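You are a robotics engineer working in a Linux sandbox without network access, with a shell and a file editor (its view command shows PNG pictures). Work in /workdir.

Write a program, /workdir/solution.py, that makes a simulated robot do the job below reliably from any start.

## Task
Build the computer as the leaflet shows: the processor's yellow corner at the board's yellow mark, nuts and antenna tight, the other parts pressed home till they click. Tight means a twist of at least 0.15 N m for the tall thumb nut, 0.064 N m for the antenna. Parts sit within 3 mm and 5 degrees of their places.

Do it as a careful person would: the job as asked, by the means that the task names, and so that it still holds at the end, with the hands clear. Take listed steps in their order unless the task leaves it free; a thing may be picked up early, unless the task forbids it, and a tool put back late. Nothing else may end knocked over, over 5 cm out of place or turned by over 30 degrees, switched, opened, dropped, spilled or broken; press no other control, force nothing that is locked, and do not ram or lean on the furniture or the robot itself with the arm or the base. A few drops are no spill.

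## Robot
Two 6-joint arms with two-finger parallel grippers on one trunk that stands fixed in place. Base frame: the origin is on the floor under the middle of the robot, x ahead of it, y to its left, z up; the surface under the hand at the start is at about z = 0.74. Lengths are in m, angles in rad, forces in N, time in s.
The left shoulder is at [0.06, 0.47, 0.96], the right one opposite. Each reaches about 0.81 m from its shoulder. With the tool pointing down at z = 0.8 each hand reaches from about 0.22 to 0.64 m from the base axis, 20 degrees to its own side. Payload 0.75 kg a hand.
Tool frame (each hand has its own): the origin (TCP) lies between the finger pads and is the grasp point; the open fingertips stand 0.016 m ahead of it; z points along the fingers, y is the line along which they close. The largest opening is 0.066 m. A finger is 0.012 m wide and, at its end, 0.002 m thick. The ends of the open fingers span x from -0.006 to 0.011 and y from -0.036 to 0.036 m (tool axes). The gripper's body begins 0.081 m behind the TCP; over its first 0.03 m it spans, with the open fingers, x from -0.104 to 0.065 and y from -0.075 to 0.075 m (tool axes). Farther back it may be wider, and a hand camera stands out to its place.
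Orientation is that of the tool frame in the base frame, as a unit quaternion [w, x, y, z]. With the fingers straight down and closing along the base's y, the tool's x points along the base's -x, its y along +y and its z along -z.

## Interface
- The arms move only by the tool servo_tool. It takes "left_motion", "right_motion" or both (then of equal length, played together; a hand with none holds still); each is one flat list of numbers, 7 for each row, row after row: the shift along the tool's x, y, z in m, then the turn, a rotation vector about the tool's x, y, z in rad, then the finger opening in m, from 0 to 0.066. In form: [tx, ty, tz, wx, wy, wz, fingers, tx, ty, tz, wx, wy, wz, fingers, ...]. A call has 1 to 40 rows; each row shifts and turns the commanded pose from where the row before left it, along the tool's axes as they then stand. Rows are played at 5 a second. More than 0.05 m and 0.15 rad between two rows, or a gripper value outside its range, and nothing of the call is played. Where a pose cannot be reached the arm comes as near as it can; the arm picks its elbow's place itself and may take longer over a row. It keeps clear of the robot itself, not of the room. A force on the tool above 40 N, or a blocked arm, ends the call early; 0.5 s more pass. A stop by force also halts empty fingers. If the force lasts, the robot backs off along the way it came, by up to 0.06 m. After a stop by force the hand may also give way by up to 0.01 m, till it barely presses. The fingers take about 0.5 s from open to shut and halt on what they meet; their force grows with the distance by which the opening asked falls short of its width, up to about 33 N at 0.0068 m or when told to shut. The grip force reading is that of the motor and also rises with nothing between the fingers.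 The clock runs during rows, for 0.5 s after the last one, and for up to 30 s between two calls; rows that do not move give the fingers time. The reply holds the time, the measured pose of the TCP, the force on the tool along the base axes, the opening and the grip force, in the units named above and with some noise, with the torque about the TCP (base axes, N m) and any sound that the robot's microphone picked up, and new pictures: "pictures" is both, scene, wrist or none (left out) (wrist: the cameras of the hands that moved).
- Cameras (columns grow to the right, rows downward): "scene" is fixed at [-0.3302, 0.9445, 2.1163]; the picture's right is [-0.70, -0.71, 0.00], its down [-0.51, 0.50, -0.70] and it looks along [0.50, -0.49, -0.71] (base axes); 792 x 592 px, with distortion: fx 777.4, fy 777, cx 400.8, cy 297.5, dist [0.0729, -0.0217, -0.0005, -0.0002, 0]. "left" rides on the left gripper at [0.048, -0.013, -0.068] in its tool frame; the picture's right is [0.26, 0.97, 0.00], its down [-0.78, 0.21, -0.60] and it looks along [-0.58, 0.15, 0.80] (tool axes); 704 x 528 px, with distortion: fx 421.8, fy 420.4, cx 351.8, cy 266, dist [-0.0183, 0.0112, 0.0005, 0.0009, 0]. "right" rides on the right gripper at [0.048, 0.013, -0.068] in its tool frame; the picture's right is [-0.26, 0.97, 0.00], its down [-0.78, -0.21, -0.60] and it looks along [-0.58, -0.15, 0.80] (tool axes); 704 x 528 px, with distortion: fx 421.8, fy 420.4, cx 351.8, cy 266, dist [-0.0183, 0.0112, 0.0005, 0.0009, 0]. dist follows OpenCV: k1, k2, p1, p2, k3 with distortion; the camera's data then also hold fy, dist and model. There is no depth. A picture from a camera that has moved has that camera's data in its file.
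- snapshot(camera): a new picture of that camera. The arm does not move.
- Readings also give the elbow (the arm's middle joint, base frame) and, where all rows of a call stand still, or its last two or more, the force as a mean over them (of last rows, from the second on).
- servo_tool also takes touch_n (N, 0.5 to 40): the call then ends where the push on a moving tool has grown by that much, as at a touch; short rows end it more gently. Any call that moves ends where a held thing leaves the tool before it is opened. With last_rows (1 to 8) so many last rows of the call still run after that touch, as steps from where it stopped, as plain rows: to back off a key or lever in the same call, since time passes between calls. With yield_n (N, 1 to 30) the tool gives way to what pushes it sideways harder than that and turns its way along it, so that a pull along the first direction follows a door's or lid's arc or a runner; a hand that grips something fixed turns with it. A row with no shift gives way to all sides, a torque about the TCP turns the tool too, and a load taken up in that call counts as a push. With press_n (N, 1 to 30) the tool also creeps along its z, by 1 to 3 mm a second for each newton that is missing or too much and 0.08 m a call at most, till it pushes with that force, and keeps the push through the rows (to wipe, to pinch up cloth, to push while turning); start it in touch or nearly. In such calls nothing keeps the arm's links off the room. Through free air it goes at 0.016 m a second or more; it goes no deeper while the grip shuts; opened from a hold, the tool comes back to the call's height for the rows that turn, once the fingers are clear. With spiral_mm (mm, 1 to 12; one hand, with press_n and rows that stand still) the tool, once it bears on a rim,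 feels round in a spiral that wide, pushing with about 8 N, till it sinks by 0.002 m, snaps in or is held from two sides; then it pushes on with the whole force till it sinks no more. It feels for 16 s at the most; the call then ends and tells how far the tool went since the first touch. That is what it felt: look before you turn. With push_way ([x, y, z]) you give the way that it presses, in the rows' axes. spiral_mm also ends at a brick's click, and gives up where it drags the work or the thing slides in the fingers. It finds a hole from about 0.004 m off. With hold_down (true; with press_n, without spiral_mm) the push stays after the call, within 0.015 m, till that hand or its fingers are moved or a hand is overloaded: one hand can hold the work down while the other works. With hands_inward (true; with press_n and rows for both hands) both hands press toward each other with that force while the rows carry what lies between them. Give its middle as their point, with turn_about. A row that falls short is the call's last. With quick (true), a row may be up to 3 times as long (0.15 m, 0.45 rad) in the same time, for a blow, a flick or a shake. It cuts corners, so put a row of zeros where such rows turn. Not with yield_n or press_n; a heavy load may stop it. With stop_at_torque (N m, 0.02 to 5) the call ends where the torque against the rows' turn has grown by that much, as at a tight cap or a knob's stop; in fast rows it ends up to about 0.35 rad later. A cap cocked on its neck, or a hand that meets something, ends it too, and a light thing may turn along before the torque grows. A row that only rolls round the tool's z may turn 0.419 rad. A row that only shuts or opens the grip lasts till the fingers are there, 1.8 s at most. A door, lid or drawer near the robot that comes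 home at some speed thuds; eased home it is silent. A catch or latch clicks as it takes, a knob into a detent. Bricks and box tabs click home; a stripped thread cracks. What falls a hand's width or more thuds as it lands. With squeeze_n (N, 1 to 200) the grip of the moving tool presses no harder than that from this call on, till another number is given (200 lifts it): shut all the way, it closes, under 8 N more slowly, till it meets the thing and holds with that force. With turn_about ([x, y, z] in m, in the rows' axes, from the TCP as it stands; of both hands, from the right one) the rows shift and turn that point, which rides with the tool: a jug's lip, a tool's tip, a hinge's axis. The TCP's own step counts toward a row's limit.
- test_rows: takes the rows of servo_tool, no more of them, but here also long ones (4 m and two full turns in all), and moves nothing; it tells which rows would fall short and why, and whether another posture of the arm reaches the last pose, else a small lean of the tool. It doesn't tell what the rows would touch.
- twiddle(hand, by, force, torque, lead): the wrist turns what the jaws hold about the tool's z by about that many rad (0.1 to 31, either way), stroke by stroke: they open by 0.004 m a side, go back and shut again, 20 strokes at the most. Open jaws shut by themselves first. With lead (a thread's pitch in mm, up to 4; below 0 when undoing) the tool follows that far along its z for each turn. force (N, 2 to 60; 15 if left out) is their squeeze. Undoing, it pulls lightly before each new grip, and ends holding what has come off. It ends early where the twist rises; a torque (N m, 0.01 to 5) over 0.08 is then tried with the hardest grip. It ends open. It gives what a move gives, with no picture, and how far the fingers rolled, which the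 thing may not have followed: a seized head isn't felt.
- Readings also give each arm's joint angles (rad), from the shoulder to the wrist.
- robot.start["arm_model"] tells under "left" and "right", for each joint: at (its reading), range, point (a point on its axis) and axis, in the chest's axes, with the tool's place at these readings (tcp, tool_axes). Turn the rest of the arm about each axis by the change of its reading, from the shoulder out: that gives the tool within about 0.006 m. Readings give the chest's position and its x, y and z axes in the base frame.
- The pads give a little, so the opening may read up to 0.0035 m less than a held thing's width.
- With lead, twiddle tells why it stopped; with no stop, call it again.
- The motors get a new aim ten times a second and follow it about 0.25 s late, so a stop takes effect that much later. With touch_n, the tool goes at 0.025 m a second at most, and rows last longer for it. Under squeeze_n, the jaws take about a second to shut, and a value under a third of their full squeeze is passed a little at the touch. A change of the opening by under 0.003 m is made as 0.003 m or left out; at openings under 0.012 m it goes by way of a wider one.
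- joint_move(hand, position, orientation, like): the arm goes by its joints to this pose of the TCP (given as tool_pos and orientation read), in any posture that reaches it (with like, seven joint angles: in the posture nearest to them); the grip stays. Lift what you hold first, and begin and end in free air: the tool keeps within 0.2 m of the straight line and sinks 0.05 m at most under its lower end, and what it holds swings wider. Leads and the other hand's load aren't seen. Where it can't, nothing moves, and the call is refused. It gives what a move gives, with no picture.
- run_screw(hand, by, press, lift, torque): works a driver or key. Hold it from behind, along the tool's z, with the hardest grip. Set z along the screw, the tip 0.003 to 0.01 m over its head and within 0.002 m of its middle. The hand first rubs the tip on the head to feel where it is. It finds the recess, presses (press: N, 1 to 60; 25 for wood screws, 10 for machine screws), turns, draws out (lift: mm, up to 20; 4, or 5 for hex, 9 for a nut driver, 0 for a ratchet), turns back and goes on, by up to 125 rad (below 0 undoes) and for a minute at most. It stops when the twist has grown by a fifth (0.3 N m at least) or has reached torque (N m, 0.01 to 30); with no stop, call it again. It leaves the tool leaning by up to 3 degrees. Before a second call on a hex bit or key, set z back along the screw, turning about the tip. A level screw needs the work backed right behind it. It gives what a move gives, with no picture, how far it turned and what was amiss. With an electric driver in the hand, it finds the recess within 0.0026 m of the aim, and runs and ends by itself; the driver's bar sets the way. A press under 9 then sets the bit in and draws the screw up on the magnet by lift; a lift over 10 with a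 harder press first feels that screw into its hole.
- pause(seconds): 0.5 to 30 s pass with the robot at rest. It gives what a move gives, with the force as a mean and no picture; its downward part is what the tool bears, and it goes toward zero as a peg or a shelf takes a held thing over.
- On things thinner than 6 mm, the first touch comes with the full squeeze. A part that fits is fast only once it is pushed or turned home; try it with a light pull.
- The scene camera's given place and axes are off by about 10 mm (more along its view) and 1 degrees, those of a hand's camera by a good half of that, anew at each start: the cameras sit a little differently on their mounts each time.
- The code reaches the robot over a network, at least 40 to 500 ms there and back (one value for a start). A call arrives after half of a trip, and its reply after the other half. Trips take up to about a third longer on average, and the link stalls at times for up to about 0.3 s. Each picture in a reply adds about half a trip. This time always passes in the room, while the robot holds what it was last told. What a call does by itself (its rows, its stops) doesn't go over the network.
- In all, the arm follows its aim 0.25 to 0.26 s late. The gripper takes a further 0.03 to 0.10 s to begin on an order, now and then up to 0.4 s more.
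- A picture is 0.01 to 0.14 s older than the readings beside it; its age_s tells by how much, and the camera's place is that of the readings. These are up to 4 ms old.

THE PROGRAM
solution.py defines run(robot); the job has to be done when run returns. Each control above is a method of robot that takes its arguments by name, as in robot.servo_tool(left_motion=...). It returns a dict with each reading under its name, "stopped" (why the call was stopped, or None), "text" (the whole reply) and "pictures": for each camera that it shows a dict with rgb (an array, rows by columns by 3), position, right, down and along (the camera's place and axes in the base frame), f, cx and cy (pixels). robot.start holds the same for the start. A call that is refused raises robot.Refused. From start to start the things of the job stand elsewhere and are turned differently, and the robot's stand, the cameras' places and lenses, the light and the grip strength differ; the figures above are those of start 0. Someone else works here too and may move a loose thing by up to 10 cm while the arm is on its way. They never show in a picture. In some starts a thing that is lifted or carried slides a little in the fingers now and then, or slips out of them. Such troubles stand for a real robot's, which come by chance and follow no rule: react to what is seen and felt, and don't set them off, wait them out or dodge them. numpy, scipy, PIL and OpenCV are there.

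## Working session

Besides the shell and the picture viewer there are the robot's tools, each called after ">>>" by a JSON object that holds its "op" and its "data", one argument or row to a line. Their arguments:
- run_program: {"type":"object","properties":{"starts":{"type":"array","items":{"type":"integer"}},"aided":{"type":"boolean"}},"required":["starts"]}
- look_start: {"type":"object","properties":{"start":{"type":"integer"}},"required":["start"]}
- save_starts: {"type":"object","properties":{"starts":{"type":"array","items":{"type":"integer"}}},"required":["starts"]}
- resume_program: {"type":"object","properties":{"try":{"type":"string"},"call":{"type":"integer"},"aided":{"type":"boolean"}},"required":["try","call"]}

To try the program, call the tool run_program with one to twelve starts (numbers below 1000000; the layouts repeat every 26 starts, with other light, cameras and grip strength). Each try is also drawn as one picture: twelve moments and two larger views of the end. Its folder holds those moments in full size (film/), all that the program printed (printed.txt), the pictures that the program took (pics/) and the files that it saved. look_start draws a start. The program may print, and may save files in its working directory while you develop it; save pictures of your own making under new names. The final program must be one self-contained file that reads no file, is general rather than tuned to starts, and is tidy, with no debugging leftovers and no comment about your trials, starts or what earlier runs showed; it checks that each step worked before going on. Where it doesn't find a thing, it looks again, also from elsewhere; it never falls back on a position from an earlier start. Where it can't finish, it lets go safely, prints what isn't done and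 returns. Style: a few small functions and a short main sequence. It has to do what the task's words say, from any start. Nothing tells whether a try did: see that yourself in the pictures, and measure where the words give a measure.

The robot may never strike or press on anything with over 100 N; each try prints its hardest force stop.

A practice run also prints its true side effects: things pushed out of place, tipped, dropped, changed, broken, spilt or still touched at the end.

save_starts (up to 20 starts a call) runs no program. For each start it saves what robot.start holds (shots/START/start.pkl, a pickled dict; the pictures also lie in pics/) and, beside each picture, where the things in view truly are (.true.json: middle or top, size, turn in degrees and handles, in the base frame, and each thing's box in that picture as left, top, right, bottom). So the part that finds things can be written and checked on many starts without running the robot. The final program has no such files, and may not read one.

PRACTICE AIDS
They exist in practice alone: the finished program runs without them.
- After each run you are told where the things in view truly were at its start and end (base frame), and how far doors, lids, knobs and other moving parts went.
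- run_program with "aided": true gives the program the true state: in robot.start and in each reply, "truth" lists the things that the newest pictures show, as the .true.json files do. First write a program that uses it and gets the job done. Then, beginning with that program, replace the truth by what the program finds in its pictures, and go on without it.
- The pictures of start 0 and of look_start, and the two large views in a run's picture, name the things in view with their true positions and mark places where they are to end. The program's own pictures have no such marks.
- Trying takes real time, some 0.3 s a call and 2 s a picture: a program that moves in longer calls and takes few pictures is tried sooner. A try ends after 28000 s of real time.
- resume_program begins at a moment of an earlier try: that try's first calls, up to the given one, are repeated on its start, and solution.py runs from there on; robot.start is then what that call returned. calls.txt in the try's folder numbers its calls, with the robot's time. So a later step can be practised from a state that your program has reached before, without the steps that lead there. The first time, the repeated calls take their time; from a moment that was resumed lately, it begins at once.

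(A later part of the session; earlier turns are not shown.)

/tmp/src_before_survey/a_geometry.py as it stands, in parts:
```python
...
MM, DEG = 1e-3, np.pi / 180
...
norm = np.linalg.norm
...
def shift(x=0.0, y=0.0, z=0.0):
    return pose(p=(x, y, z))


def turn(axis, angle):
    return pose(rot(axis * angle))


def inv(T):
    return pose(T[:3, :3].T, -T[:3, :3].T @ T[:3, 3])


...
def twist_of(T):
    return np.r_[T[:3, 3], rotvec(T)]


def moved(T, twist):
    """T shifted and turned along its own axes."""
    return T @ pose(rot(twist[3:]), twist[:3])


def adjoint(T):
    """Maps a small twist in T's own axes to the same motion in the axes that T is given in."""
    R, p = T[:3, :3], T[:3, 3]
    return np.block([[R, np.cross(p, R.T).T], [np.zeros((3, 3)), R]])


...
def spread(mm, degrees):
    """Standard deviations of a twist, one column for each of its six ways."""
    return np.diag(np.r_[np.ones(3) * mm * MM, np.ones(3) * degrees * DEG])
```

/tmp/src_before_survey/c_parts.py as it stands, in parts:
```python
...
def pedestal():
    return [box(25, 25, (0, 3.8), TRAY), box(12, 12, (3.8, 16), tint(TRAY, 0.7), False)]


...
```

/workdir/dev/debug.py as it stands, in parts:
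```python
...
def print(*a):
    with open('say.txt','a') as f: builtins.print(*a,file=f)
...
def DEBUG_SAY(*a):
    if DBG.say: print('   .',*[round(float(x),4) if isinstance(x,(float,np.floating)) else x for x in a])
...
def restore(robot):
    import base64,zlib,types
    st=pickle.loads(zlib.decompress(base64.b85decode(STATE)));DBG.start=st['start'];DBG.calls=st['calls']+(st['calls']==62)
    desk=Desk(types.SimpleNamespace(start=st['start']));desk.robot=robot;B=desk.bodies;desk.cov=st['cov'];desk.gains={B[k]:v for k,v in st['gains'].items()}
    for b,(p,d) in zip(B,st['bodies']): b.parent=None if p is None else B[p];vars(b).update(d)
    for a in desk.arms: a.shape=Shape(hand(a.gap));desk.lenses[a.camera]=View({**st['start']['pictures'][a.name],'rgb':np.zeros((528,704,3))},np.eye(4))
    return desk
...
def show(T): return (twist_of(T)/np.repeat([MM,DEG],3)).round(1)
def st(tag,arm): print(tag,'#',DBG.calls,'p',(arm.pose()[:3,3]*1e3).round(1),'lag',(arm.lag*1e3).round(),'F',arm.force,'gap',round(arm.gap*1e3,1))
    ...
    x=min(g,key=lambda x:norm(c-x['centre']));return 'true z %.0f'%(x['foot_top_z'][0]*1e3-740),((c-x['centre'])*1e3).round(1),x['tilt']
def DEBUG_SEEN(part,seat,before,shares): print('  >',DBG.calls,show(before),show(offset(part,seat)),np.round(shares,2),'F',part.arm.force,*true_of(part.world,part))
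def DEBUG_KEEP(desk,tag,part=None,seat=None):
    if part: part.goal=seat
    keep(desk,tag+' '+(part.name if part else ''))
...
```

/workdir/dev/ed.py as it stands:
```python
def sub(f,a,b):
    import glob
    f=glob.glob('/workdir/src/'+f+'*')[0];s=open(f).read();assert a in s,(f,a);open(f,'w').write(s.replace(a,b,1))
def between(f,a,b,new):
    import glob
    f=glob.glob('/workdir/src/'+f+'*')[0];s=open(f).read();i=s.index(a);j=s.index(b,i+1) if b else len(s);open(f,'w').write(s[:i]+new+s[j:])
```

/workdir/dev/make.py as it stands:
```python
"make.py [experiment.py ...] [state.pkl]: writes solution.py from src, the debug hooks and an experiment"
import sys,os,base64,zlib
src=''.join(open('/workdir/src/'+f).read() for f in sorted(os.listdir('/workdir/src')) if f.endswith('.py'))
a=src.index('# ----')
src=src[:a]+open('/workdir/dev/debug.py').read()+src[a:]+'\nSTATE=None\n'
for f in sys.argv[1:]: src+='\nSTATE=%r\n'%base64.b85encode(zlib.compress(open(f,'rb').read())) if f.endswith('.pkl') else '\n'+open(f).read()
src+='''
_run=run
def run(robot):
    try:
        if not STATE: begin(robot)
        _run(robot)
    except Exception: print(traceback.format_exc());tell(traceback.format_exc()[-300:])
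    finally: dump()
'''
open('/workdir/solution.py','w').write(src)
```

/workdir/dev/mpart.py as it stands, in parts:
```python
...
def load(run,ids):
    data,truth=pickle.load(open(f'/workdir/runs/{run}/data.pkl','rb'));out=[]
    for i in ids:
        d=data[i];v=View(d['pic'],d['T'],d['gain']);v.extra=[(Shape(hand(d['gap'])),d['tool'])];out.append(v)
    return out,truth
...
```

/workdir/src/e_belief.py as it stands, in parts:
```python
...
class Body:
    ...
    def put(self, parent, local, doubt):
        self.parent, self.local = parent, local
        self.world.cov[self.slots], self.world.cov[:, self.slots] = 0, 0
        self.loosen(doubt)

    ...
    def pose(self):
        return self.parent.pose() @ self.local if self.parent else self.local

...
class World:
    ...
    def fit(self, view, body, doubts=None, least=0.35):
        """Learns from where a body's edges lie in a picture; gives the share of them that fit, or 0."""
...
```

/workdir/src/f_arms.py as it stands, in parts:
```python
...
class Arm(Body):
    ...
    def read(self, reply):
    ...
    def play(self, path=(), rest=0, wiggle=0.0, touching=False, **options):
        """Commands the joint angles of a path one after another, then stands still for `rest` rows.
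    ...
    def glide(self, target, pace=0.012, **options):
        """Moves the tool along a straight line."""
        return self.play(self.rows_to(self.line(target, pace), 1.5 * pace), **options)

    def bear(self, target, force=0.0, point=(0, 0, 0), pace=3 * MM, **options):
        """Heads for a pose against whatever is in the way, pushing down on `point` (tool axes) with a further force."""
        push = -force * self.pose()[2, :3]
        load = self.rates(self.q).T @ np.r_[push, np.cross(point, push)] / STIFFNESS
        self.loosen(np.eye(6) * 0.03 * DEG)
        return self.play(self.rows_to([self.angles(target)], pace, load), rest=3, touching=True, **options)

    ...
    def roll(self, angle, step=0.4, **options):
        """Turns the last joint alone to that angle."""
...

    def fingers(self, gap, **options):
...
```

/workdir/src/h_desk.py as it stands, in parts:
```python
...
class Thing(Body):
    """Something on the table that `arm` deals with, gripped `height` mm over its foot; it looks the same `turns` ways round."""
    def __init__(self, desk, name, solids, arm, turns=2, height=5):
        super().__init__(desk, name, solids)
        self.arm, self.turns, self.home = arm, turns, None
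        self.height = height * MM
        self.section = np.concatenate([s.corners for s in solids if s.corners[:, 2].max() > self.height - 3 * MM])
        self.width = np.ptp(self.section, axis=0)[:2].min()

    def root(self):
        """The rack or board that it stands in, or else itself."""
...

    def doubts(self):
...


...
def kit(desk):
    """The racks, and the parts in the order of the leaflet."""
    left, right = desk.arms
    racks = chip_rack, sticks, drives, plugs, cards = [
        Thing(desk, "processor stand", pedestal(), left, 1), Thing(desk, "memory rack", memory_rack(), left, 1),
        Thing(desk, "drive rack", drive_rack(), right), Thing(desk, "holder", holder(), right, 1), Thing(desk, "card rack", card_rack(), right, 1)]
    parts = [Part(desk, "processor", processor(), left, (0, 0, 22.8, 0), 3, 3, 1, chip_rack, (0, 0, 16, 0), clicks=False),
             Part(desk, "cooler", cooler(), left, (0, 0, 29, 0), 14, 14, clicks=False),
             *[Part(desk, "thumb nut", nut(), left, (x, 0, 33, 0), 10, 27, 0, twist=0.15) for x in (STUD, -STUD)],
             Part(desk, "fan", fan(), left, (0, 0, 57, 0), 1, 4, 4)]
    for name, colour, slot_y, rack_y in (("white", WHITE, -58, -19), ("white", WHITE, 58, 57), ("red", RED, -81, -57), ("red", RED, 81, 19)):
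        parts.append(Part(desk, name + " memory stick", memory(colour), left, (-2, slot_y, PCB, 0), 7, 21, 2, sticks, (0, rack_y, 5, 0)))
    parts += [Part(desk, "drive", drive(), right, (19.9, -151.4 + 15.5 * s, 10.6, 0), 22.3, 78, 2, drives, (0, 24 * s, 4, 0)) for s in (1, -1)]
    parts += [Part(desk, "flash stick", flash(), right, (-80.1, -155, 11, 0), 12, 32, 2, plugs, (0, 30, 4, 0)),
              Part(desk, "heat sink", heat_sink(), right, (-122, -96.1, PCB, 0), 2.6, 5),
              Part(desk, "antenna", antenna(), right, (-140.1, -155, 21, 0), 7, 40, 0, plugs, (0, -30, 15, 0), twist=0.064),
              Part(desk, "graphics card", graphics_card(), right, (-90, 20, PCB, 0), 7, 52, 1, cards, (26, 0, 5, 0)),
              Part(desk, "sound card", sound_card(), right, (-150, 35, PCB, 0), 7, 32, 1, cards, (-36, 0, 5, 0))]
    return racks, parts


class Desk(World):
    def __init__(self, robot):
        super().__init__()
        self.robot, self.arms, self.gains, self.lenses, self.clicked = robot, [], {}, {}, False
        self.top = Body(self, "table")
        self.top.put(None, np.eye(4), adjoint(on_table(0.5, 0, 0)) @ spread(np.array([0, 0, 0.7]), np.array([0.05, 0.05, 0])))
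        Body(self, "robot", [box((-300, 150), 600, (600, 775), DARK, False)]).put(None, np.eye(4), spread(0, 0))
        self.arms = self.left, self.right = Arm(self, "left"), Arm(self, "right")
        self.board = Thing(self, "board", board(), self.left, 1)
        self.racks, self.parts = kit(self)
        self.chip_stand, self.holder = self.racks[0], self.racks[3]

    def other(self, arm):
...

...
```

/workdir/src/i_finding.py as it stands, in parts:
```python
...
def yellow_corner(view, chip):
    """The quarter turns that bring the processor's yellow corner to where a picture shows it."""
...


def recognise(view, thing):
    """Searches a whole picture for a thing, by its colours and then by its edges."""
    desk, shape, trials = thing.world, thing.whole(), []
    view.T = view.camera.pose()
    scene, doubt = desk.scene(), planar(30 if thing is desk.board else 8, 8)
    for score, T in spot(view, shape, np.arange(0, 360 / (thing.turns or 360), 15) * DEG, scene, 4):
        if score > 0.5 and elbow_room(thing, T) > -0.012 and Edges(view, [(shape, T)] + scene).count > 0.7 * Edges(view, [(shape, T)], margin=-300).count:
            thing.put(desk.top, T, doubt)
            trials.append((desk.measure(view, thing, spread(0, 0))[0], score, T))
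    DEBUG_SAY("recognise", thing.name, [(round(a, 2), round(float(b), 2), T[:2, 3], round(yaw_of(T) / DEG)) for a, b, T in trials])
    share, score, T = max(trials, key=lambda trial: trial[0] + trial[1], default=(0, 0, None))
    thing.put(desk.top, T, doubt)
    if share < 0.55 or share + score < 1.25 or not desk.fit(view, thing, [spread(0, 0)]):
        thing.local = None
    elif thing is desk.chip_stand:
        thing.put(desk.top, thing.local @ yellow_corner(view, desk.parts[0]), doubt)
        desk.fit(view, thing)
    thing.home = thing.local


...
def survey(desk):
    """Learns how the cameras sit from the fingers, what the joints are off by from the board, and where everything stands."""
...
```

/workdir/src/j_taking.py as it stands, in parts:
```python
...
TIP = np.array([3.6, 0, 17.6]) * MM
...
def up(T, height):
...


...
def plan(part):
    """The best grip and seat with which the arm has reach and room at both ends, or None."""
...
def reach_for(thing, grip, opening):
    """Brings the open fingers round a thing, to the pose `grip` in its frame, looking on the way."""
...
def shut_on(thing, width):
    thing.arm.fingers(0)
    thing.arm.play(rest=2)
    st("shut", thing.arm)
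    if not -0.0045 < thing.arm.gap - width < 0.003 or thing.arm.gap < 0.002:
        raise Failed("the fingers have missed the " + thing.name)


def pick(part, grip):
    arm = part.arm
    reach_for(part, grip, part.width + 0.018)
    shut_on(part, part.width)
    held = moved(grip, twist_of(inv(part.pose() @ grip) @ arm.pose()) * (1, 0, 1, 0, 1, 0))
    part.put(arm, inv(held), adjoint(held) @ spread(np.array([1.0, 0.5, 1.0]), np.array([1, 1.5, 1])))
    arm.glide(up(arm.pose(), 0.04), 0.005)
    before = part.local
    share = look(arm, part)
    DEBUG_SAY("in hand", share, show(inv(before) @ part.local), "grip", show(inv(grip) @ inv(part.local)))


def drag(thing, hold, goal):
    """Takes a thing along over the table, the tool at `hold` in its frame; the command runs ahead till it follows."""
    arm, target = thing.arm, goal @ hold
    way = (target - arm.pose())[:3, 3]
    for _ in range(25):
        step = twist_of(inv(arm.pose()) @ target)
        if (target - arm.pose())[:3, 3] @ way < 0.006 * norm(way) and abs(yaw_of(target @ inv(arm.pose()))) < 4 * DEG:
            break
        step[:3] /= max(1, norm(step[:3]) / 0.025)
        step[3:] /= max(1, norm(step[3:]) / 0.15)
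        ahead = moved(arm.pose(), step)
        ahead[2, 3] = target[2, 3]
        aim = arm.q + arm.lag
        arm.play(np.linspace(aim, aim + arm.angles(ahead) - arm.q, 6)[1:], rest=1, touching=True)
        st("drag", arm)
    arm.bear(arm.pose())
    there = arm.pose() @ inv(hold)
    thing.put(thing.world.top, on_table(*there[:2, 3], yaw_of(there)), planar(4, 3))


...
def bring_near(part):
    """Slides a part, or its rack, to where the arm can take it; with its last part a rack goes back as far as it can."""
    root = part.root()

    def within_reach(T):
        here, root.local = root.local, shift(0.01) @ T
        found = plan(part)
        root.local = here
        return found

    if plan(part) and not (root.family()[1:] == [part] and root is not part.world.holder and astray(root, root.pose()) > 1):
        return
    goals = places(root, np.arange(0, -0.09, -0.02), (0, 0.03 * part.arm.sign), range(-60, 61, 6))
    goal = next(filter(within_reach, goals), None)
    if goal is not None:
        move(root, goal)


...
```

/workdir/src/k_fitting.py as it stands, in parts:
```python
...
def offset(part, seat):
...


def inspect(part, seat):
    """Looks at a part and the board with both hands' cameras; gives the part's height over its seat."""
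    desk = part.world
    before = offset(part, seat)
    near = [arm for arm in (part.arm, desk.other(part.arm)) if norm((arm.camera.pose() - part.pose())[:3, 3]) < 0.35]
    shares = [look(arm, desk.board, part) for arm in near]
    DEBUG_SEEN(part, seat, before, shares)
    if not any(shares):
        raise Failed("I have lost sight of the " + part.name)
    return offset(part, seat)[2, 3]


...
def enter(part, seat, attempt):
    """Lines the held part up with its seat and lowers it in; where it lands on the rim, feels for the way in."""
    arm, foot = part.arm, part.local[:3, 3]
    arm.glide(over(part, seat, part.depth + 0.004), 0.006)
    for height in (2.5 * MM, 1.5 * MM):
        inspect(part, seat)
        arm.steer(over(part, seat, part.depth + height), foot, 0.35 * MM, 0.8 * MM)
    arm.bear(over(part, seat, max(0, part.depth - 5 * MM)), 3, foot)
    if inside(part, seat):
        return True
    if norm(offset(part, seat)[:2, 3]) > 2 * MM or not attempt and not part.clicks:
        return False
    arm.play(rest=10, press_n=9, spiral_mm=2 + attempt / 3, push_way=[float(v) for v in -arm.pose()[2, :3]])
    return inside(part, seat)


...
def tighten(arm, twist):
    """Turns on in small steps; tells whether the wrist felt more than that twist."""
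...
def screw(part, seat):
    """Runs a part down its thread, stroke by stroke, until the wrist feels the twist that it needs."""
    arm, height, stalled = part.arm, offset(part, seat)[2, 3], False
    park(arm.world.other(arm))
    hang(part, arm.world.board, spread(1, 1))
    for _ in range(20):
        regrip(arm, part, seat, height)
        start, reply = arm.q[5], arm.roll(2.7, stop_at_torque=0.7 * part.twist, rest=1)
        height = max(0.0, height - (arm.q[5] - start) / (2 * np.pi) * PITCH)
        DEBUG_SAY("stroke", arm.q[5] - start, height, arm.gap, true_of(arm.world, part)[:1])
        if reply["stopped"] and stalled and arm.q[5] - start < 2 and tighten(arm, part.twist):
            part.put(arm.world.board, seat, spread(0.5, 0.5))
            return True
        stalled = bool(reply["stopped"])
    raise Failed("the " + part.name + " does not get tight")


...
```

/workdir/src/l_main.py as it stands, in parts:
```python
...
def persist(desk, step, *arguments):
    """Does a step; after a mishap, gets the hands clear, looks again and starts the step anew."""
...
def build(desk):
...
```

```bash
cd /workdir && ls runs | tail -12 && ls runs/026_start32 | grep -v "^f0" | head -60 && grep -v " fit \|travel\|drag\|watch\|kept" runs/026_start32/say.txt | grep -A70 "===== antenna" | cut -c1-190
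```

```text
020_start6
021_start6
022_start6
023_start7
024_start6
025_start26
025_start29
025_start50
026_start26
026_start29
026_start32
026_start49
calls.txt
film
film.png
k133.pkl
k148.pkl
k175.pkl
k190.pkl
k298.pkl
k312.pkl
k32.pkl
k399.pkl
k414.pkl
k440.pkl
k454.pkl
k483.pkl
k492.pkl
k521.pkl
k536.pkl
k55.pkl
k564.pkl
k576.pkl
k604.pkl
k619.pkl
k656.pkl
k669.pkl
k70.pkl
k707.pkl
k723.pkl
k756.pkl
k770.pkl
k799.pkl
k815.pkl
k883.pkl
log.pkl
pics
printed.txt
say.txt
solution.py
   . ===== antenna
   . plan [-0.   0.  57.6  0.  -0.   0. ] 60.0 [ 0.57  0.46  1.81 -0.    0.88  0.05] [ 1.07  0.43  1.84 -0.    0.88  0.05]
   . at grip [ 1.  -0.2  0.6  0.  -0.3  0.1]
shut # 813 p [ 415.7 -245.9  812.1] lag [ 0.  4.  1. -1. -4.  0.] F [-7.8 -4.8  1.7] gap 12.8
   . in hand 0.5076 [-0.7  0.1  0.5 -0.1 -0.5  0.1] grip [-0.1 -0.2  1.  -0.1  0.4  0.1]
  > 819 [ 2.5 -3.9 36.6 -0.6 -0.5 -0. ] [ 3.4 -3.1 35.9 -0.4 -0.6  0. ] [0.43 0.44] F [-1.1 -1.6  2.6] true z 57 [ 4.2  0.9 -0.6] 0
  > 822 [ 2.3  0.5 12.7 -0.  -0.7  0. ] [ 1.   0.7 11.7 -0.4 -0.2  0. ] [0.45 0.  ] F [ 0.5 -1.4  2.6] true z 33 [ 4.2  1.1 -0.8] 0
  > 826 [-0.2 -0.   9.2 -0.  -0.  -0.3] [-0.7 -0.4  8.9 -0.1  0.  -0.4] [0.47 0.  ] F [-0.1 -0.2  3.5] true z 30 [ 4.5  1.3 -0.6] 0
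  > 833 [-0.1 -0.2  2.8  0.1  0.  -0. ] [-0.2 -0.   3.  -0.1  0.6 -0.1] [0.44 0.42] F [-3.2 -7.4  9.6] true z 24 [ 4.9  1.3 -0.5] 0
   . stroke 5.379 0.0022 0.0127 ('true z 24',)
   . stroke 5.391 0.0013 0.0128 ('true z 22',)
   . stroke 5.375 0.0004 0.0127 ('true z 22',)
  ! 864 servo_tool {'stop_at_torque': 0.0448} stopped in row 10 (right hand): the torque grew by the amount asked; the commanded pose is now the measured one []
   . stroke 3.009 0.0 0.0129 ('true z 21',)
  ! 871 servo_tool {'stop_at_torque': 0.0448} stopped in row 3 (right hand): the torque grew by the amount asked; the commanded pose is now the measured one []
   . stroke 0.888 0.0 0.0114 ('true z 21',)
   . twists [ 0.    0.01  0.03  0.02 -0.01 -0.01  0.17 -0.05  0.16] 0.01
  > 883 [ 0. -0.  0.  0. -0. -0.] [ 0.3 -0.2  0.  -0.8 -0.1  0.1] [0.71] F [ 0.2 -0.3 -7.5] true z 21 [ 5.5  3.  -0.5] 0
   . ===== graphics card
   . move card rack 0.9631 [ -0.   -9.4  49.   15.7  15.7 -89. ] 0.0 [ 0.  0.  0.  0.  0. -6.]
   . at grip [-0.3 -0.8  0.5 -0.   0.  -0.3]
shut # 898 p [ 624.4 -315.7  793.4] lag [-0.  4.  1. -1.  0.  0.] F [-13.3  -2.    2.9] gap 7.1
   . slid card rack [ 3.9  0.4 -0.1 -0.1  0.   3.5] from home [ 3.9 -0.  -0.1 -0.1  0.  -2.5]
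903 mishap I cannot reach the graphics card
   . move card rack 1.0094 [ -0.   -9.4  49.   15.7  15.7 -89. ] 0.0 [ 0.  0.  0.  0.  0. -6.]
   . at grip [ 0.7  0.5 -0.8  0.3  0.   0.1]
shut # 920 p [ 629.7 -313.5  795.1] lag [ 1.  2.  4.  1. -3.  4.] F [-18.5  -2.7   2. ] gap 7.1
   . slid card rack [ 4.4  0.4 -0.1 -0.1  0.   3.6] from home [ 4.5 -0.1 -0.1 -0.1  0.  -2.4]
924 mishap I cannot reach the graphics card
   . move card rack 1.0188 [ -0.  -10.7  48.5  19.6  19.6 -88.4] 0.0 [ 0.  0.  0.  0.  0. -6.]
   . at grip [ 0.  -0.3  0.3 -0.1  0.2 -0.1]
shut # 945 p [ 628.2 -315.   793.3] lag [-1.  4.  1.  1. -2.  2.] F [-13.9  -1.4   1.6] gap 7.1
   . slid card rack [ 5.   0.  -0.1 -0.1  0.   3.9] from home [ 5.  -0.5 -0.1 -0.1  0.  -2.1]
949 mishap I cannot reach the graphics card
Traceback (most recent call last):
  File "solution.py", line 1568, in run
    _run(robot)
    ~~~~^^^^^^^
  File "solution.py", line 1560, in run
    build(desk)
    ~~~~~^^^^^^
  File "solution.py", line 1548, in build
    persist(desk, install, part)
    ~~~~~~~^^^^^^^^^^^^^^^^^^^^^
  File "solution.py", line 1532, in persist
    return step(*arguments)
  File "solution.py", line 1512, in install
    raise Failed("I cannot reach the " + part.name)
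<run_path>.Failed: I cannot reach the graphics card

548, in build
    persist(desk, install, part)
    ~~~~~~~^^^^^^^^^^^^^^^^^^^^^
  File "solution.py", line 1532, in persist
    return step(*arguments)
  File "solution.py", line 1512, in install
    raise Failed("I cannot reach the " + part.name)
<run_path>.Failed: I cannot reach the graphics card

calls 949 pictures 238 clock 1649.5 cpu 83
```

```bash
cd /workdir && grep -h "^shut\|=====" runs/026_start32/say.txt | cut -c1-160; nproc; free -g; cat dev/t.py dev/world.py dev/refit.py
```

```text
shut # 43 p [491.   28.3 780. ] lag [ 0.  4. -0. -0.  0.  4.] F [-7.3  6.5  3. ] gap 8.7
   . ===== processor
shut # 68 p [648.9 217.2 777.1] lag [ 0.  4. -0.  1.  0.  1.] F [-2.8  1.6  4.2] gap 35.8
   . ===== cooler
shut # 146 p [611.1 326.8 772. ] lag [-0.  5. -2. -1.  0.  5.] F [-6.1  0.5  2.6] gap 55.5
   . ===== thumb nut
shut # 188 p [493.9 407.6 784.4] lag [-1.  5. -1.  1.  1.  1.] F [-5.4  1.5  2.4] gap 19.8
   . ===== thumb nut
shut # 310 p [640.4 415.9 783.1] lag [-0.  5. -1.  3.  0.  2.] F [-3.1  0.7  2.8] gap 19.2
   . ===== fan
shut # 412 p [600.4 480.3 760.8] lag [ 1.  5. -1. -5.  1.  9.] F [-3.7  0.2  2.8] gap 54.9
   . ===== white memory stick
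shut # 452 p [440.  278.2 783.3] lag [ 0.  5. -1.  1. -0.  0.] F [-1.2  1.3  4.5] gap 5.9
   . ===== white memory stick
shut # 490 p [426.8 353.1 781.9] lag [-0.  4.  1.  1. -1.  0.] F [-5.3  1.9  4.2] gap 5.9
   . ===== red memory stick
shut # 534 p [442.7 241.  781.5] lag [ 1.  5. -1. -3.  0.  0.] F [-7.1  2.   2.5] gap 5.9
   . ===== red memory stick
shut # 574 p [430.1 316.2 782. ] lag [-1.  2.  3.  3. -3. -3.] F [-6.3  1.7  1.6] gap 5.9
   . ===== drive
shut # 617 p [ 522.2 -221.4  839.3] lag [-0.  5.  0.  1.  2.  5.] F [2.7 1.3 6.8] gap 7.0
   . ===== drive
shut # 667 p [ 532.5 -269.1  839.2] lag [ 0.  5. -1. -3.  1. 11.] F [-5.9 -2.5  3.2] gap 7.0
   . ===== flash stick
shut # 721 p [ 381.9 -189.3  792.8] lag [ 1.  5. -2. -1.  2.  4.] F [-3. -3.  3.] gap 7.9
   . ===== heat sink
shut # 768 p [ 484.4 -347.8  762.1] lag [ 1.  3.  2. -2. -5.  7.] F [-1.1  0.2  5.7] gap 21.2
   . ===== antenna
shut # 813 p [ 415.7 -245.9  812.1] lag [ 0.  4.  1. -1. -4.  0.] F [-7.8 -4.8  1.7] gap 12.8
   . ===== graphics card
shut # 898 p [ 624.4 -315.7  793.4] lag [-0.  4.  1. -1.  0.  0.] F [-13.3  -2.    2.9] gap 7.1
shut # 920 p [ 629.7 -313.5  795.1] lag [ 1.  2.  4.  1. -3.  4.] F [-18.5  -2.7   2. ] gap 7.1
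shut # 945 p [ 628.2 -315.   793.3] lag [-1.  4.  1.  1. -2.  2.] F [-13.9  -1.4   1.6] gap 7.1
2
               total        used        free      shared  buff/cache   available
Mem:               3           0           3           0           0           3
Swap:              0           0           0
exec(open('/workdir/dev/world.py').read())
P_=__builtins__.print
def slide(thing,handle,goal,grip,width,skew=0):
    out.append('[%s %s ln%.0f sk%.0f p%s]'%(thing.name[:6],show(inv(thing.home)@goal)[[0,1,5]].astype(int),np.arccos(-grip[2,2])/DEG,skew/DEG,(apply(grip,TIP)[:2]*1e3).astype(int)) if thing.name!='board' else '[%.2f]'%goal[0,3]);thing.local=goal
park=lambda a:None
for s in map(int,sys.argv[1:]):
    d=make(s);L,R=d.arms;B=d.board;out=[];t=time.time()
    try:
        draw_board(d)
        for p in d.parts:
            bring_near(p);r=plan(p)
            if r: g,seat=r;out.append('%.0f'%(np.arccos(-g[2,2])/DEG));p.put(B,seat,spread(0,0))
            else: out.append('XX');p.put(B,p.seat,spread(0,0))
    except Failed as e: out.append(str(e))
    P_('%2d'%s,*out,round(time.time()-t))
"desks laid out as the 26 layouts, for planning checks"
import pickle,types,os,sys
src=''.join(open('/workdir/src/'+f).read() for f in sorted(os.listdir('/workdir/src')) if f.endswith('.py'))
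a=src.index('# ----');exec(src[:a]+open('/workdir/dev/debug.py').read()+src[a:]);DBG.say=False
LAY=pickle.load(open('/workdir/dev/lay.pkl','rb'));LAY[24]['board']=on_table(.575,.14,0)
def make(s):
    desk=Desk(types.SimpleNamespace(start=pickle.load(open(f'/workdir/shots/{s}/start.pkl','rb'))));P=desk.parts
    for b,k in zip(desk.racks+[P[1],P[2],P[3],P[4],P[12],desk.board],'proc memory drive holder cards cooler nut0 nut1 fan sink board'.split()): b.put(desk.top,LAY[s][k],planar(1,1));b.home=LAY[s][k]
    for a in desk.arms: a.q=a.angles(shift(0.3,0.46*a.sign,1.02)@pointing(0))
    return desk
"helpers: refit a model on the pictures of runs"
import glob,json
exec(open('/workdir/dev/mpart.py').read())
GAIN={}
def views(run,name,calls=None,cam=None):
    d=glob.glob(f'/workdir/runs/{run:03d}*')[0];D=pickle.load(open(d+'/log.pkl','rb'));out=[]
    for side in ('left','right'):
        if cam and cam!=side: continue
        ls=[l for l in D['log'] if l['args'].get('pictures')=='wrist' and side+'_motion' in l['args']]
        fs=sorted(glob.glob(f'{d}/pics/*_{side}.png'),key=lambda f:int(f.split('/')[-1].split('_')[0]))[-len(ls):] if ls else []
        for l,f in zip(ls,fs):
            fit=[x for x in D['fits'] if x['n']==l['n'] and x['cam']==side]
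            mine=[x for x in fit if x['name']==name]
            if not mine or (calls and l['n'] not in calls): continue
            p=json.load(open(f[:-3]+'json'));p['rgb']=cv2.imread(f)[...,::-1]
            ks=glob.glob(d+'/k*.pkl');g=pickle.load(open(ks[0],'rb'))['gains'];g=g[sorted(g)[side=='right']]
            v=View(p,mine[-1]['T'],g);v.T0=mine[-1]['B'];v.n=l['n'];v.q=mine[-1]['share']
            mount=inv(toolT(l['r'],side))@camT(p)
            v.extra=[(Shape(hand(l['r'][side+'_finger_gap']+.002)),v.T@inv(mount))];v.fits={x['name']:v.T@inv(x['T'])@x['B'] for x in fit};out.append(v)
    return out
```

```bash
cd /workdir && grep -h "twists\|stroke" runs/026_start32/say.txt | cut -c1-160 | grep -B3 twists; python3 - <<'E'
import pickle,numpy as np
np.set_printoptions(precision=3,suppress=True,linewidth=200)
D=pickle.load(open('runs/026_start32/log.pkl','rb'))['log']
for l in D:
    if 862<=l['n']<=882 or 280<=l['n']<=296:
        s='right' if l['n']>600 else 'left';r=l['r'];k=int(s=='right')
        print(l['n'],len(l['args'].get(s+'_motion',[]))//7,'q6 %.3f lag %.3f'%(l['q'][k][5],l['lag'][k][5]),'T',r[s+'_torque'],'F',r[s+'_ft_force'],'gap',r[s+'_finger_gap'],r[s+'_finger_force'],np.array(r[s+'_tool_pos'])*1e3,(r['stopped'] or '')[:20])
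E
```

```text
   . stroke 5.377 0.0 0.0199 ('true z 34',)
   . stroke 0.348 0.0 0.0194 ('true z 33',)
   . stroke 0.414 0.0 0.0195 ('true z 33',)
   . twists [0.   0.07 0.09 0.17 0.1  0.23 0.21 0.25 0.25 0.23 0.2  0.14] 0.0197
--
   . stroke 5.381 0.0 0.0199 ('true z 34',)
   . stroke 1.09 0.0 0.0196 ('true z 33',)
   . stroke 0.068 0.0 0.0196 ('true z 33',)
   . twists [0.   0.18 0.33 0.31] 0.0196
--
   . stroke 5.375 0.0004 0.0127 ('true z 22',)
   . stroke 3.009 0.0 0.0129 ('true z 21',)
   . stroke 0.888 0.0 0.0114 ('true z 21',)
   . twists [ 0.    0.01  0.03  0.02 -0.01 -0.01  0.17 -0.05  0.16] 0.01
280 3 q6 -2.712 lag 0.000 T [0.17, 0.06, -0.02] F [3.7, -3.8, -0.7] gap 0.0314 0.1 [441.3  51.5 815.6] 
281 3 q6 -2.707 lag 0.000 T [0.02, -0.07, -0.02] F [-6.8, 7.1, -0.7] gap 0.0314 0.1 [442.1  50.9 817.5] 
282 3 q6 -2.714 lag 0.000 T [0.18, 0.31, -0.07] F [3.8, -4.6, 0.4] gap 0.0198 29.2 [441.3  50.3 817.7] 
283 15 q6 -2.300 lag 0.007 T [-0.18, 0.0, -0.07] F [2.5, -1.2, 1.8] gap 0.0195 29.1 [441.6  51.1 817.9] stopped in row 3 (le
284 4 q6 -2.258 lag 0.000 T [0.38, 0.23, 0.05] F [11.5, -11.7, 5.4] gap 0.0195 28.8 [441.6  51.2 817.9] 
285 4 q6 -2.192 lag 0.026 T [-0.27, -0.26, 0.1] F [-12.9, 13.9, -0.4] gap 0.0195 28.8 [441.5  51.2 818. ] 
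286 4 q6 -2.128 lag 0.027 T [0.22, 0.2, 0.16] F [-1.6, 1.8, 0.5] gap 0.0195 29.1 [441.6  51.2 818. ] 
287 4 q6 -2.058 lag 0.030 T [-0.3, -0.29, 0.12] F [-15.6, 16.4, 0.2] gap 0.0195 28.8 [441.6  51.1 818.1] 
288 4 q6 -1.997 lag 0.028 T [0.32, 0.23, 0.21] F [12.7, -12.1, 5.9] gap 0.0195 28.8 [441.7  51.  817.9] 
289 4 q6 -1.934 lag 0.034 T [-0.28, -0.35, 0.22] F [-9.6, 9.2, 1.1] gap 0.0195 28.6 [441.6  50.9 817.9] 
290 4 q6 -1.864 lag 0.039 T [0.35, 0.25, 0.23] F [14.0, -14.1, 4.0] gap 0.0197 29.1 [441.7  51.  817.7] 
291 4 q6 -1.794 lag 0.036 T [-0.3, -0.24, 0.26] F [-13.0, 13.3, 0.5] gap 0.0198 28.7 [441.8  51.3 817.9] 
292 4 q6 -1.724 lag 0.034 T [-0.3, -0.22, 0.24] F [-12.1, 14.1, -0.7] gap 0.0199 29.0 [442.   51.5 818.1] 
293 4 q6 -1.658 lag 0.031 T [-0.09, -0.02, 0.2] F [-7.0, 8.1, -0.3] gap 0.0199 28.7 [442.4  51.5 818.2] 
294 4 q6 -1.585 lag 0.033 T [-0.25, -0.22, 0.15] F [-12.9, 13.3, 0.9] gap 0.0197 29.0 [442.5  51.4 818.4] 
295 4 q6 -1.590 lag 0.027 T [-0.13, -0.04, -0.17] F [-3.2, 5.6, 0.7] gap 0.0197 29.0 [442.5  51.4 818.3] 
296 3 q6 -1.592 lag 0.005 T [-0.18, -0.26, -0.01] F [-7.5, 8.3, -1.6] gap 0.0327 0.0 [442.4  51.6 818.5] 
862 3 q6 -2.686 lag 0.000 T [-0.27, 0.1, -0.03] F [-0.1, -0.4, 1.2] gap 0.0237 0.1 [ 255.1 -112.   816.8] 
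863 3 q6 -2.693 lag 0.000 T [-0.04, -0.01, 0.0] F [-0.9, -2.6, 2.1] gap 0.0127 28.6 [ 255.9 -112.8  816.7] 
864 15 q6 0.316 lag 0.007 T [0.11, -0.18, -0.01] F [-0.3, -1.0, 0.4] gap 0.0129 29.2 [ 255.  -114.   816.4] stopped in row 10 (r
865 4 q6 0.297 lag 0.000 T [0.1, -0.14, -0.02] F [-0.3, -0.5, 0.2] gap 0.0128 29.1 [ 255.  -114.   816.4] 
866 3 q6 0.291 lag 0.019 T [0.03, -0.06, 0.01] F [-1.7, -1.4, 0.0] gap 0.0238 0.0 [ 255.  -114.   816.4] 
867 9 q6 -2.728 lag 0.025 T [-0.02, 0.0, 0.01] F [0.6, 0.3, -0.4] gap 0.0238 0.1 [ 254.9 -114.1  816.4] 
868 3 q6 -2.723 lag 0.000 T [-0.16, 0.16, -0.09] F [-1.1, -1.2, 1.0] gap 0.0238 0.0 [ 255.6 -113.3  816.3] 
869 3 q6 -2.721 lag 0.000 T [-0.16, 0.16, -0.09] F [0.9, 1.0, -0.8] gap 0.0238 0.1 [ 255.7 -112.2  816.4] 
870 3 q6 -2.721 lag 0.000 T [0.41, -0.02, -0.05] F [-5.0, -7.8, 0.2] gap 0.0127 29.0 [ 256.  -112.5  816.5] 
871 15 q6 -1.833 lag 0.000 T [-0.18, 0.14, -0.11] F [2.3, -0.9, 0.5] gap 0.0114 29.3 [ 260.6 -114.5  816.7] stopped in row 3 (ri
872 4 q6 -1.824 lag 0.000 T [0.06, 0.0, 0.01] F [1.8, 0.1, 0.0] gap 0.0112 28.8 [ 260.8 -114.5  816.7] 
873 4 q6 -1.796 lag 0.020 T [0.15, 0.0, 0.03] F [1.1, 0.0, 1.1] gap 0.0111 29.2 [ 261.  -114.6  816.7] 
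874 4 q6 -1.759 lag 0.021 T [0.17, -0.12, 0.02] F [1.0, -1.6, 0.0] gap 0.0108 28.4 [ 261.1 -114.9  816.6] 
875 4 q6 -1.735 lag 0.012 T [0.25, -0.14, 0.0] F [-0.9, -5.5, 0.7] gap 0.0105 28.7 [ 261.3 -115.1  816.7] 
876 4 q6 -1.707 lag 0.017 T [0.26, -0.16, 0.0] F [-0.7, -6.0, 0.0] gap 0.0104 28.9 [ 261.4 -115.3  816.7] 
877 4 q6 -1.681 lag 0.018 T [0.18, -0.25, 0.18] F [-1.0, -6.0, -0.6] gap 0.0102 28.4 [ 261.7 -115.7  816.8] 
878 4 q6 -1.644 lag 0.021 T [0.25, -0.09, -0.05] F [-0.7, -5.8, 0.0] gap 0.01 28.4 [ 261.8 -116.   816.8] 
879 4 q6 -1.628 lag 0.013 T [0.03, -0.16, 0.16] F [2.0, -2.5, 3.5] gap 0.0099 29.1 [ 262.  -116.2  816.7] 
880 4 q6 -1.637 lag 0.025 T [0.17, -0.09, -0.08] F [0.3, -0.8, -1.1] gap 0.0098 29.1 [ 262.  -116.1  816.7] 
881 3 q6 -1.639 lag 0.009 T [0.12, -0.15, -0.01] F [0.7, -0.9, -1.1] gap 0.0258 0.1 [ 261.1 -115.7  816.7] 
882 8 q6 -1.646 lag 0.011 T [0.22, -0.07, -0.05] F [0.1, -1.0, -6.8] gap 0.0258 0.1 [ 259.3 -116.5  888. ] 
```

```bash
cd /workdir && python3 - <<'E'
exec(open('/workdir/dev/ed.py').read())
sub('h','if s.corners[:, 2].max() > self.height - 3 * MM]','if s.corners[:, 2].max() > self.height]')
sub('h','Thing(desk, "processor stand", pedestal(), left, 1)','Thing(desk, "processor stand", pedestal(), left, 1, 2)')
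sub('h','(0, 0, 22.8, 0), 3, 3, 1,','(0, 0, 22.8, 0), 3, 2.9, 1,')
sub('h','self.chip_stand, self.holder = self.racks[0], self.racks[3]','self.chip, self.chip_stand, self.holder = self.parts[0], self.racks[0], self.racks[3]')
sub('i','yellow_corner(view, desk.parts[0])','yellow_corner(view, desk.chip)')
sub('j','thing.arm.gap - width < 0.003','thing.arm.gap - width < 0.0012')
between('j','def pick(','def drag(','''def pick(part, grip):
    """Takes a part and lifts it. The processor goes by its lid: the fingertips first settle on the ledge round it."""
    arm, by_lid = part.arm, part is part.world.chip
    reach_for(part, up(grip, 2 * MM * by_lid), part.width + 0.018)
    if by_lid:
        arm.fingers(part.width + 2.5 * MM)
        st("narrow", arm)
        arm.bear(part.pose() @ grip, 1.5, TIP)
        DEBUG_SAY("on ledge", show(inv(part.pose() @ grip) @ arm.pose()))
    shut_on(part, part.width)
    held = moved(grip, twist_of(inv(part.pose() @ grip) @ arm.pose()) * (1, 0, not by_lid, 0, 1, 0))
    part.put(arm, inv(held), adjoint(held) @ spread(np.array([1.0, 0.5, 1.0]), np.array([1, 1.5, 1])))
    arm.glide(up(arm.pose(), 0.04), 0.005)


''')
between('j','    def within_reach(T):','    if plan(part) and not','''    def within_reach(T):
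        here, found = root.local, True
        for slack in (-5 * DEG, 5 * DEG):
            root.local = shift(0.012) @ T @ turn(Z, slack)
            found = found and plan(part)
        root.local = here
        return found

''')
between('k','    desk = part.world\n    before','    DEBUG_SEEN','''    desk, shares = part.world, [0.0]
    before = offset(part, seat)
    for arm in (desk.other(part.arm), part.arm):
        if norm((arm.camera.pose() - part.pose())[:3, 3]) < 0.35:
            view = desk.view(arm)
            desk.fit(view, desk.board)
            shares.append(desk.fit(view, part, part.doubts()[:1 if max(shares) > 0.6 else 2]))
''')
sub('k','''    arm.play(rest=10, press_n=9''','''    arm.play(rest=10, press_n=9''')
sub('k','or not attempt and not part.clicks:','or part is part.world.chip or not attempt and not part.clicks:')
sub('k','''    arm, height, stalled = part.arm, offset(part, seat)[2, 3], False
''','''    arm, height, stalled, limit = part.arm, offset(part, seat)[2, 3], False, max(0.7 * part.twist, 0.07)
''')
sub('k','arm.roll(2.7, stop_at_torque=0.7 * part.twist, rest=1)','arm.roll(2.7, 0.15 if stalled else 0.4, stop_at_torque=limit, rest=1)')
sub('k','< 2 and tighten(arm, part.twist):','< 2 and (limit > part.twist or tighten(arm, part.twist)):')
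E
cat dev/x12.py dev/x8.py; cat > dev/xb.py <<'E'
def run(robot):
    desk=restore(robot); build(desk)
E
cat > dev/xp.py <<'E'
def run(robot):
    desk = Desk(robot)
    survey(desk)
    DEBUG_KEEP(desk, "surveyed")
    persist(desk, draw_board, desk)
    DEBUG_KEEP(desk, "drawn")
    for p in desk.parts[:2]:
        DEBUG_SAY("=====", p.name)
        persist(desk, install, p)
E
python3 dev/make.py dev/xb.py runs/026_start32/k883.pkl; time python3 dev/t.py 6 2 13
```

```text
def run(robot):
    desk=Desk(robot);DBG.fit=True
    try: survey(desk)
    finally:
        keep(desk,'surveyed');tell(census(desk,things(robot.start)));print([(a.errors/DEG).round(1) for a in desk.arms],[(np.sqrt(np.diag(desk.cov)[a.slots])/DEG).round(2) for a in desk.arms])
def run(robot):
    desk=restore(robot);L,R=desk.arms;B=desk.board;DBG.say=False
    part=desk.parts[2];part.local=part.seat;DBG.say=True;screw(L,part,part.seat);DBG.say=False;leave(L,part,part.seat)
    for part in desk.parts[3:7]: do(desk,part)
 6 [0.40] 25 15 15 0 10 15 5 20 0 5 5 5 0 0 [card r [  0   0 -12] ln20 sk0 p[0 0]] 30 20 3
 2 [holder [  4 -49   0] ln5 sk0 p[0 0]] [0.45] 20 35 15 10 40 15 0 15 0 20 15 0 10 0 [card r [-19  -3 -12] ln25 sk-10 p[  0 -43]] 40 30 3
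13 [holder [ 25 -42   0] ln5 sk0 p[0 0]] [0.40] 30 35 15 10 40 15 0 20 0 10 5 0 0 0 [card r [-19  -1 -18] ln30 sk-10 p[0 0]] 35 20 3
real	0m9.813s
user	0m9.425s
sys	0m0.137s
```

>>> {"op": "resume_program", "data": {
  "try": "026_start32",
  "call": 883,
  "aided": true
}}

```text
start 32: the program ran to its end; ended at 1723 s after 86 calls; force stops 3, the hardest at 49 N; side effects: gc stand on the floor; picture: runs/027_start32/film.png
truly, at the start (base frame, m): processor middle [0.645, 0.212, 0.759], turned -108.0 degrees; cooler middle [0.605, 0.324, 0.754], turned -96.0 degrees; tall thumb nut middle [0.641, 0.413, 0.76], turned -113.0 degrees; tall thumb nut middle [0.49, 0.41, 0.76], turned -116.0 degrees; cooler fan middle [0.594, 0.478, 0.748], turned -100.0 degrees; red memory stick middle [0.422, 0.313, 0.763], turned -85.0 degrees; white memory stick middle [0.419, 0.351, 0.763], turned -85.0 degrees; white memory stick middle [0.426, 0.276, 0.763], turned -85.0 degrees; red memory stick middle [0.429, 0.238, 0.763], turned -85.0 degrees; graphics card middle [0.67, -0.311, 0.782], turned -93.0 degrees; sound card middle [0.621, -0.308, 0.773], turned -93.0 degrees; teal drive middle [0.515, -0.223, 0.794], turned -72.0 degrees; teal drive middle [0.53, -0.268, 0.794], turned -72.0 degrees; purple heat sink middle [0.476, -0.349, 0.748], turned -92.0 degrees; yellow flash stick middle [0.38, -0.195, 0.77], turned -58.0 degrees; antenna middle [0.412, -0.246, 0.801], turned -58.0 degrees
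truly, at the end (base frame, m): cooler middle [0.365, 0.061, 0.783], turned -104.0 degrees; tall thumb nut middle [0.321, 0.072, 0.793], turned -172.0 degrees; tall thumb nut middle [0.41, 0.049, 0.793], turned 97.0 degrees; cooler fan middle [0.365, 0.061, 0.805], turned -103.0 degrees; red memory stick middle [0.384, 0.14, 0.779], turned -104.0 degrees; white memory stick middle [0.378, 0.117, 0.778], turned -104.0 degrees; white memory stick middle [0.349, 0.005, 0.778], turned 76.0 degrees; red memory stick middle [0.344, -0.014, 0.778], turned 76.0 degrees; graphics card middle [0.271, 0.106, 0.798], turned -104.0 degrees; sound card middle [0.214, -0.249, 0.773], turned -91.0 degrees; teal drive middle [0.351, -0.076, 0.801], turned -104.0 degrees; teal drive middle [0.343, -0.106, 0.801], turned -104.0 degrees; purple heat sink middle [0.224, -0.002, 0.768], turned -104.0 degrees; yellow flash stick middle [0.251, -0.069, 0.777], turned -104.0 degrees; antenna middle [0.191, -0.055, 0.808], turned -60.0 degrees; insulating tape middle [0.93, -0.42, 0.749], turned -75.0 degrees
945 mishap I have lost the card rack
, (x + 0.06, y - 0.05)])
    ~~~~^^^^^^^^^^^^^^^^^^^^^^^^^^^^^^^^^^^^^^^^^^^^^^^^^^^^^^^^^^^^^^^^^^^^^^^^^^
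  File "solution.py", line 1150, in find
    raise Failed("I cannot find the " + ", ".join(thing.name for thing in things if not thing.known()))
<run_path>.Failed: I cannot find the card rack

calls 969 pictures 23 clock 1723.1 cpu 12
```

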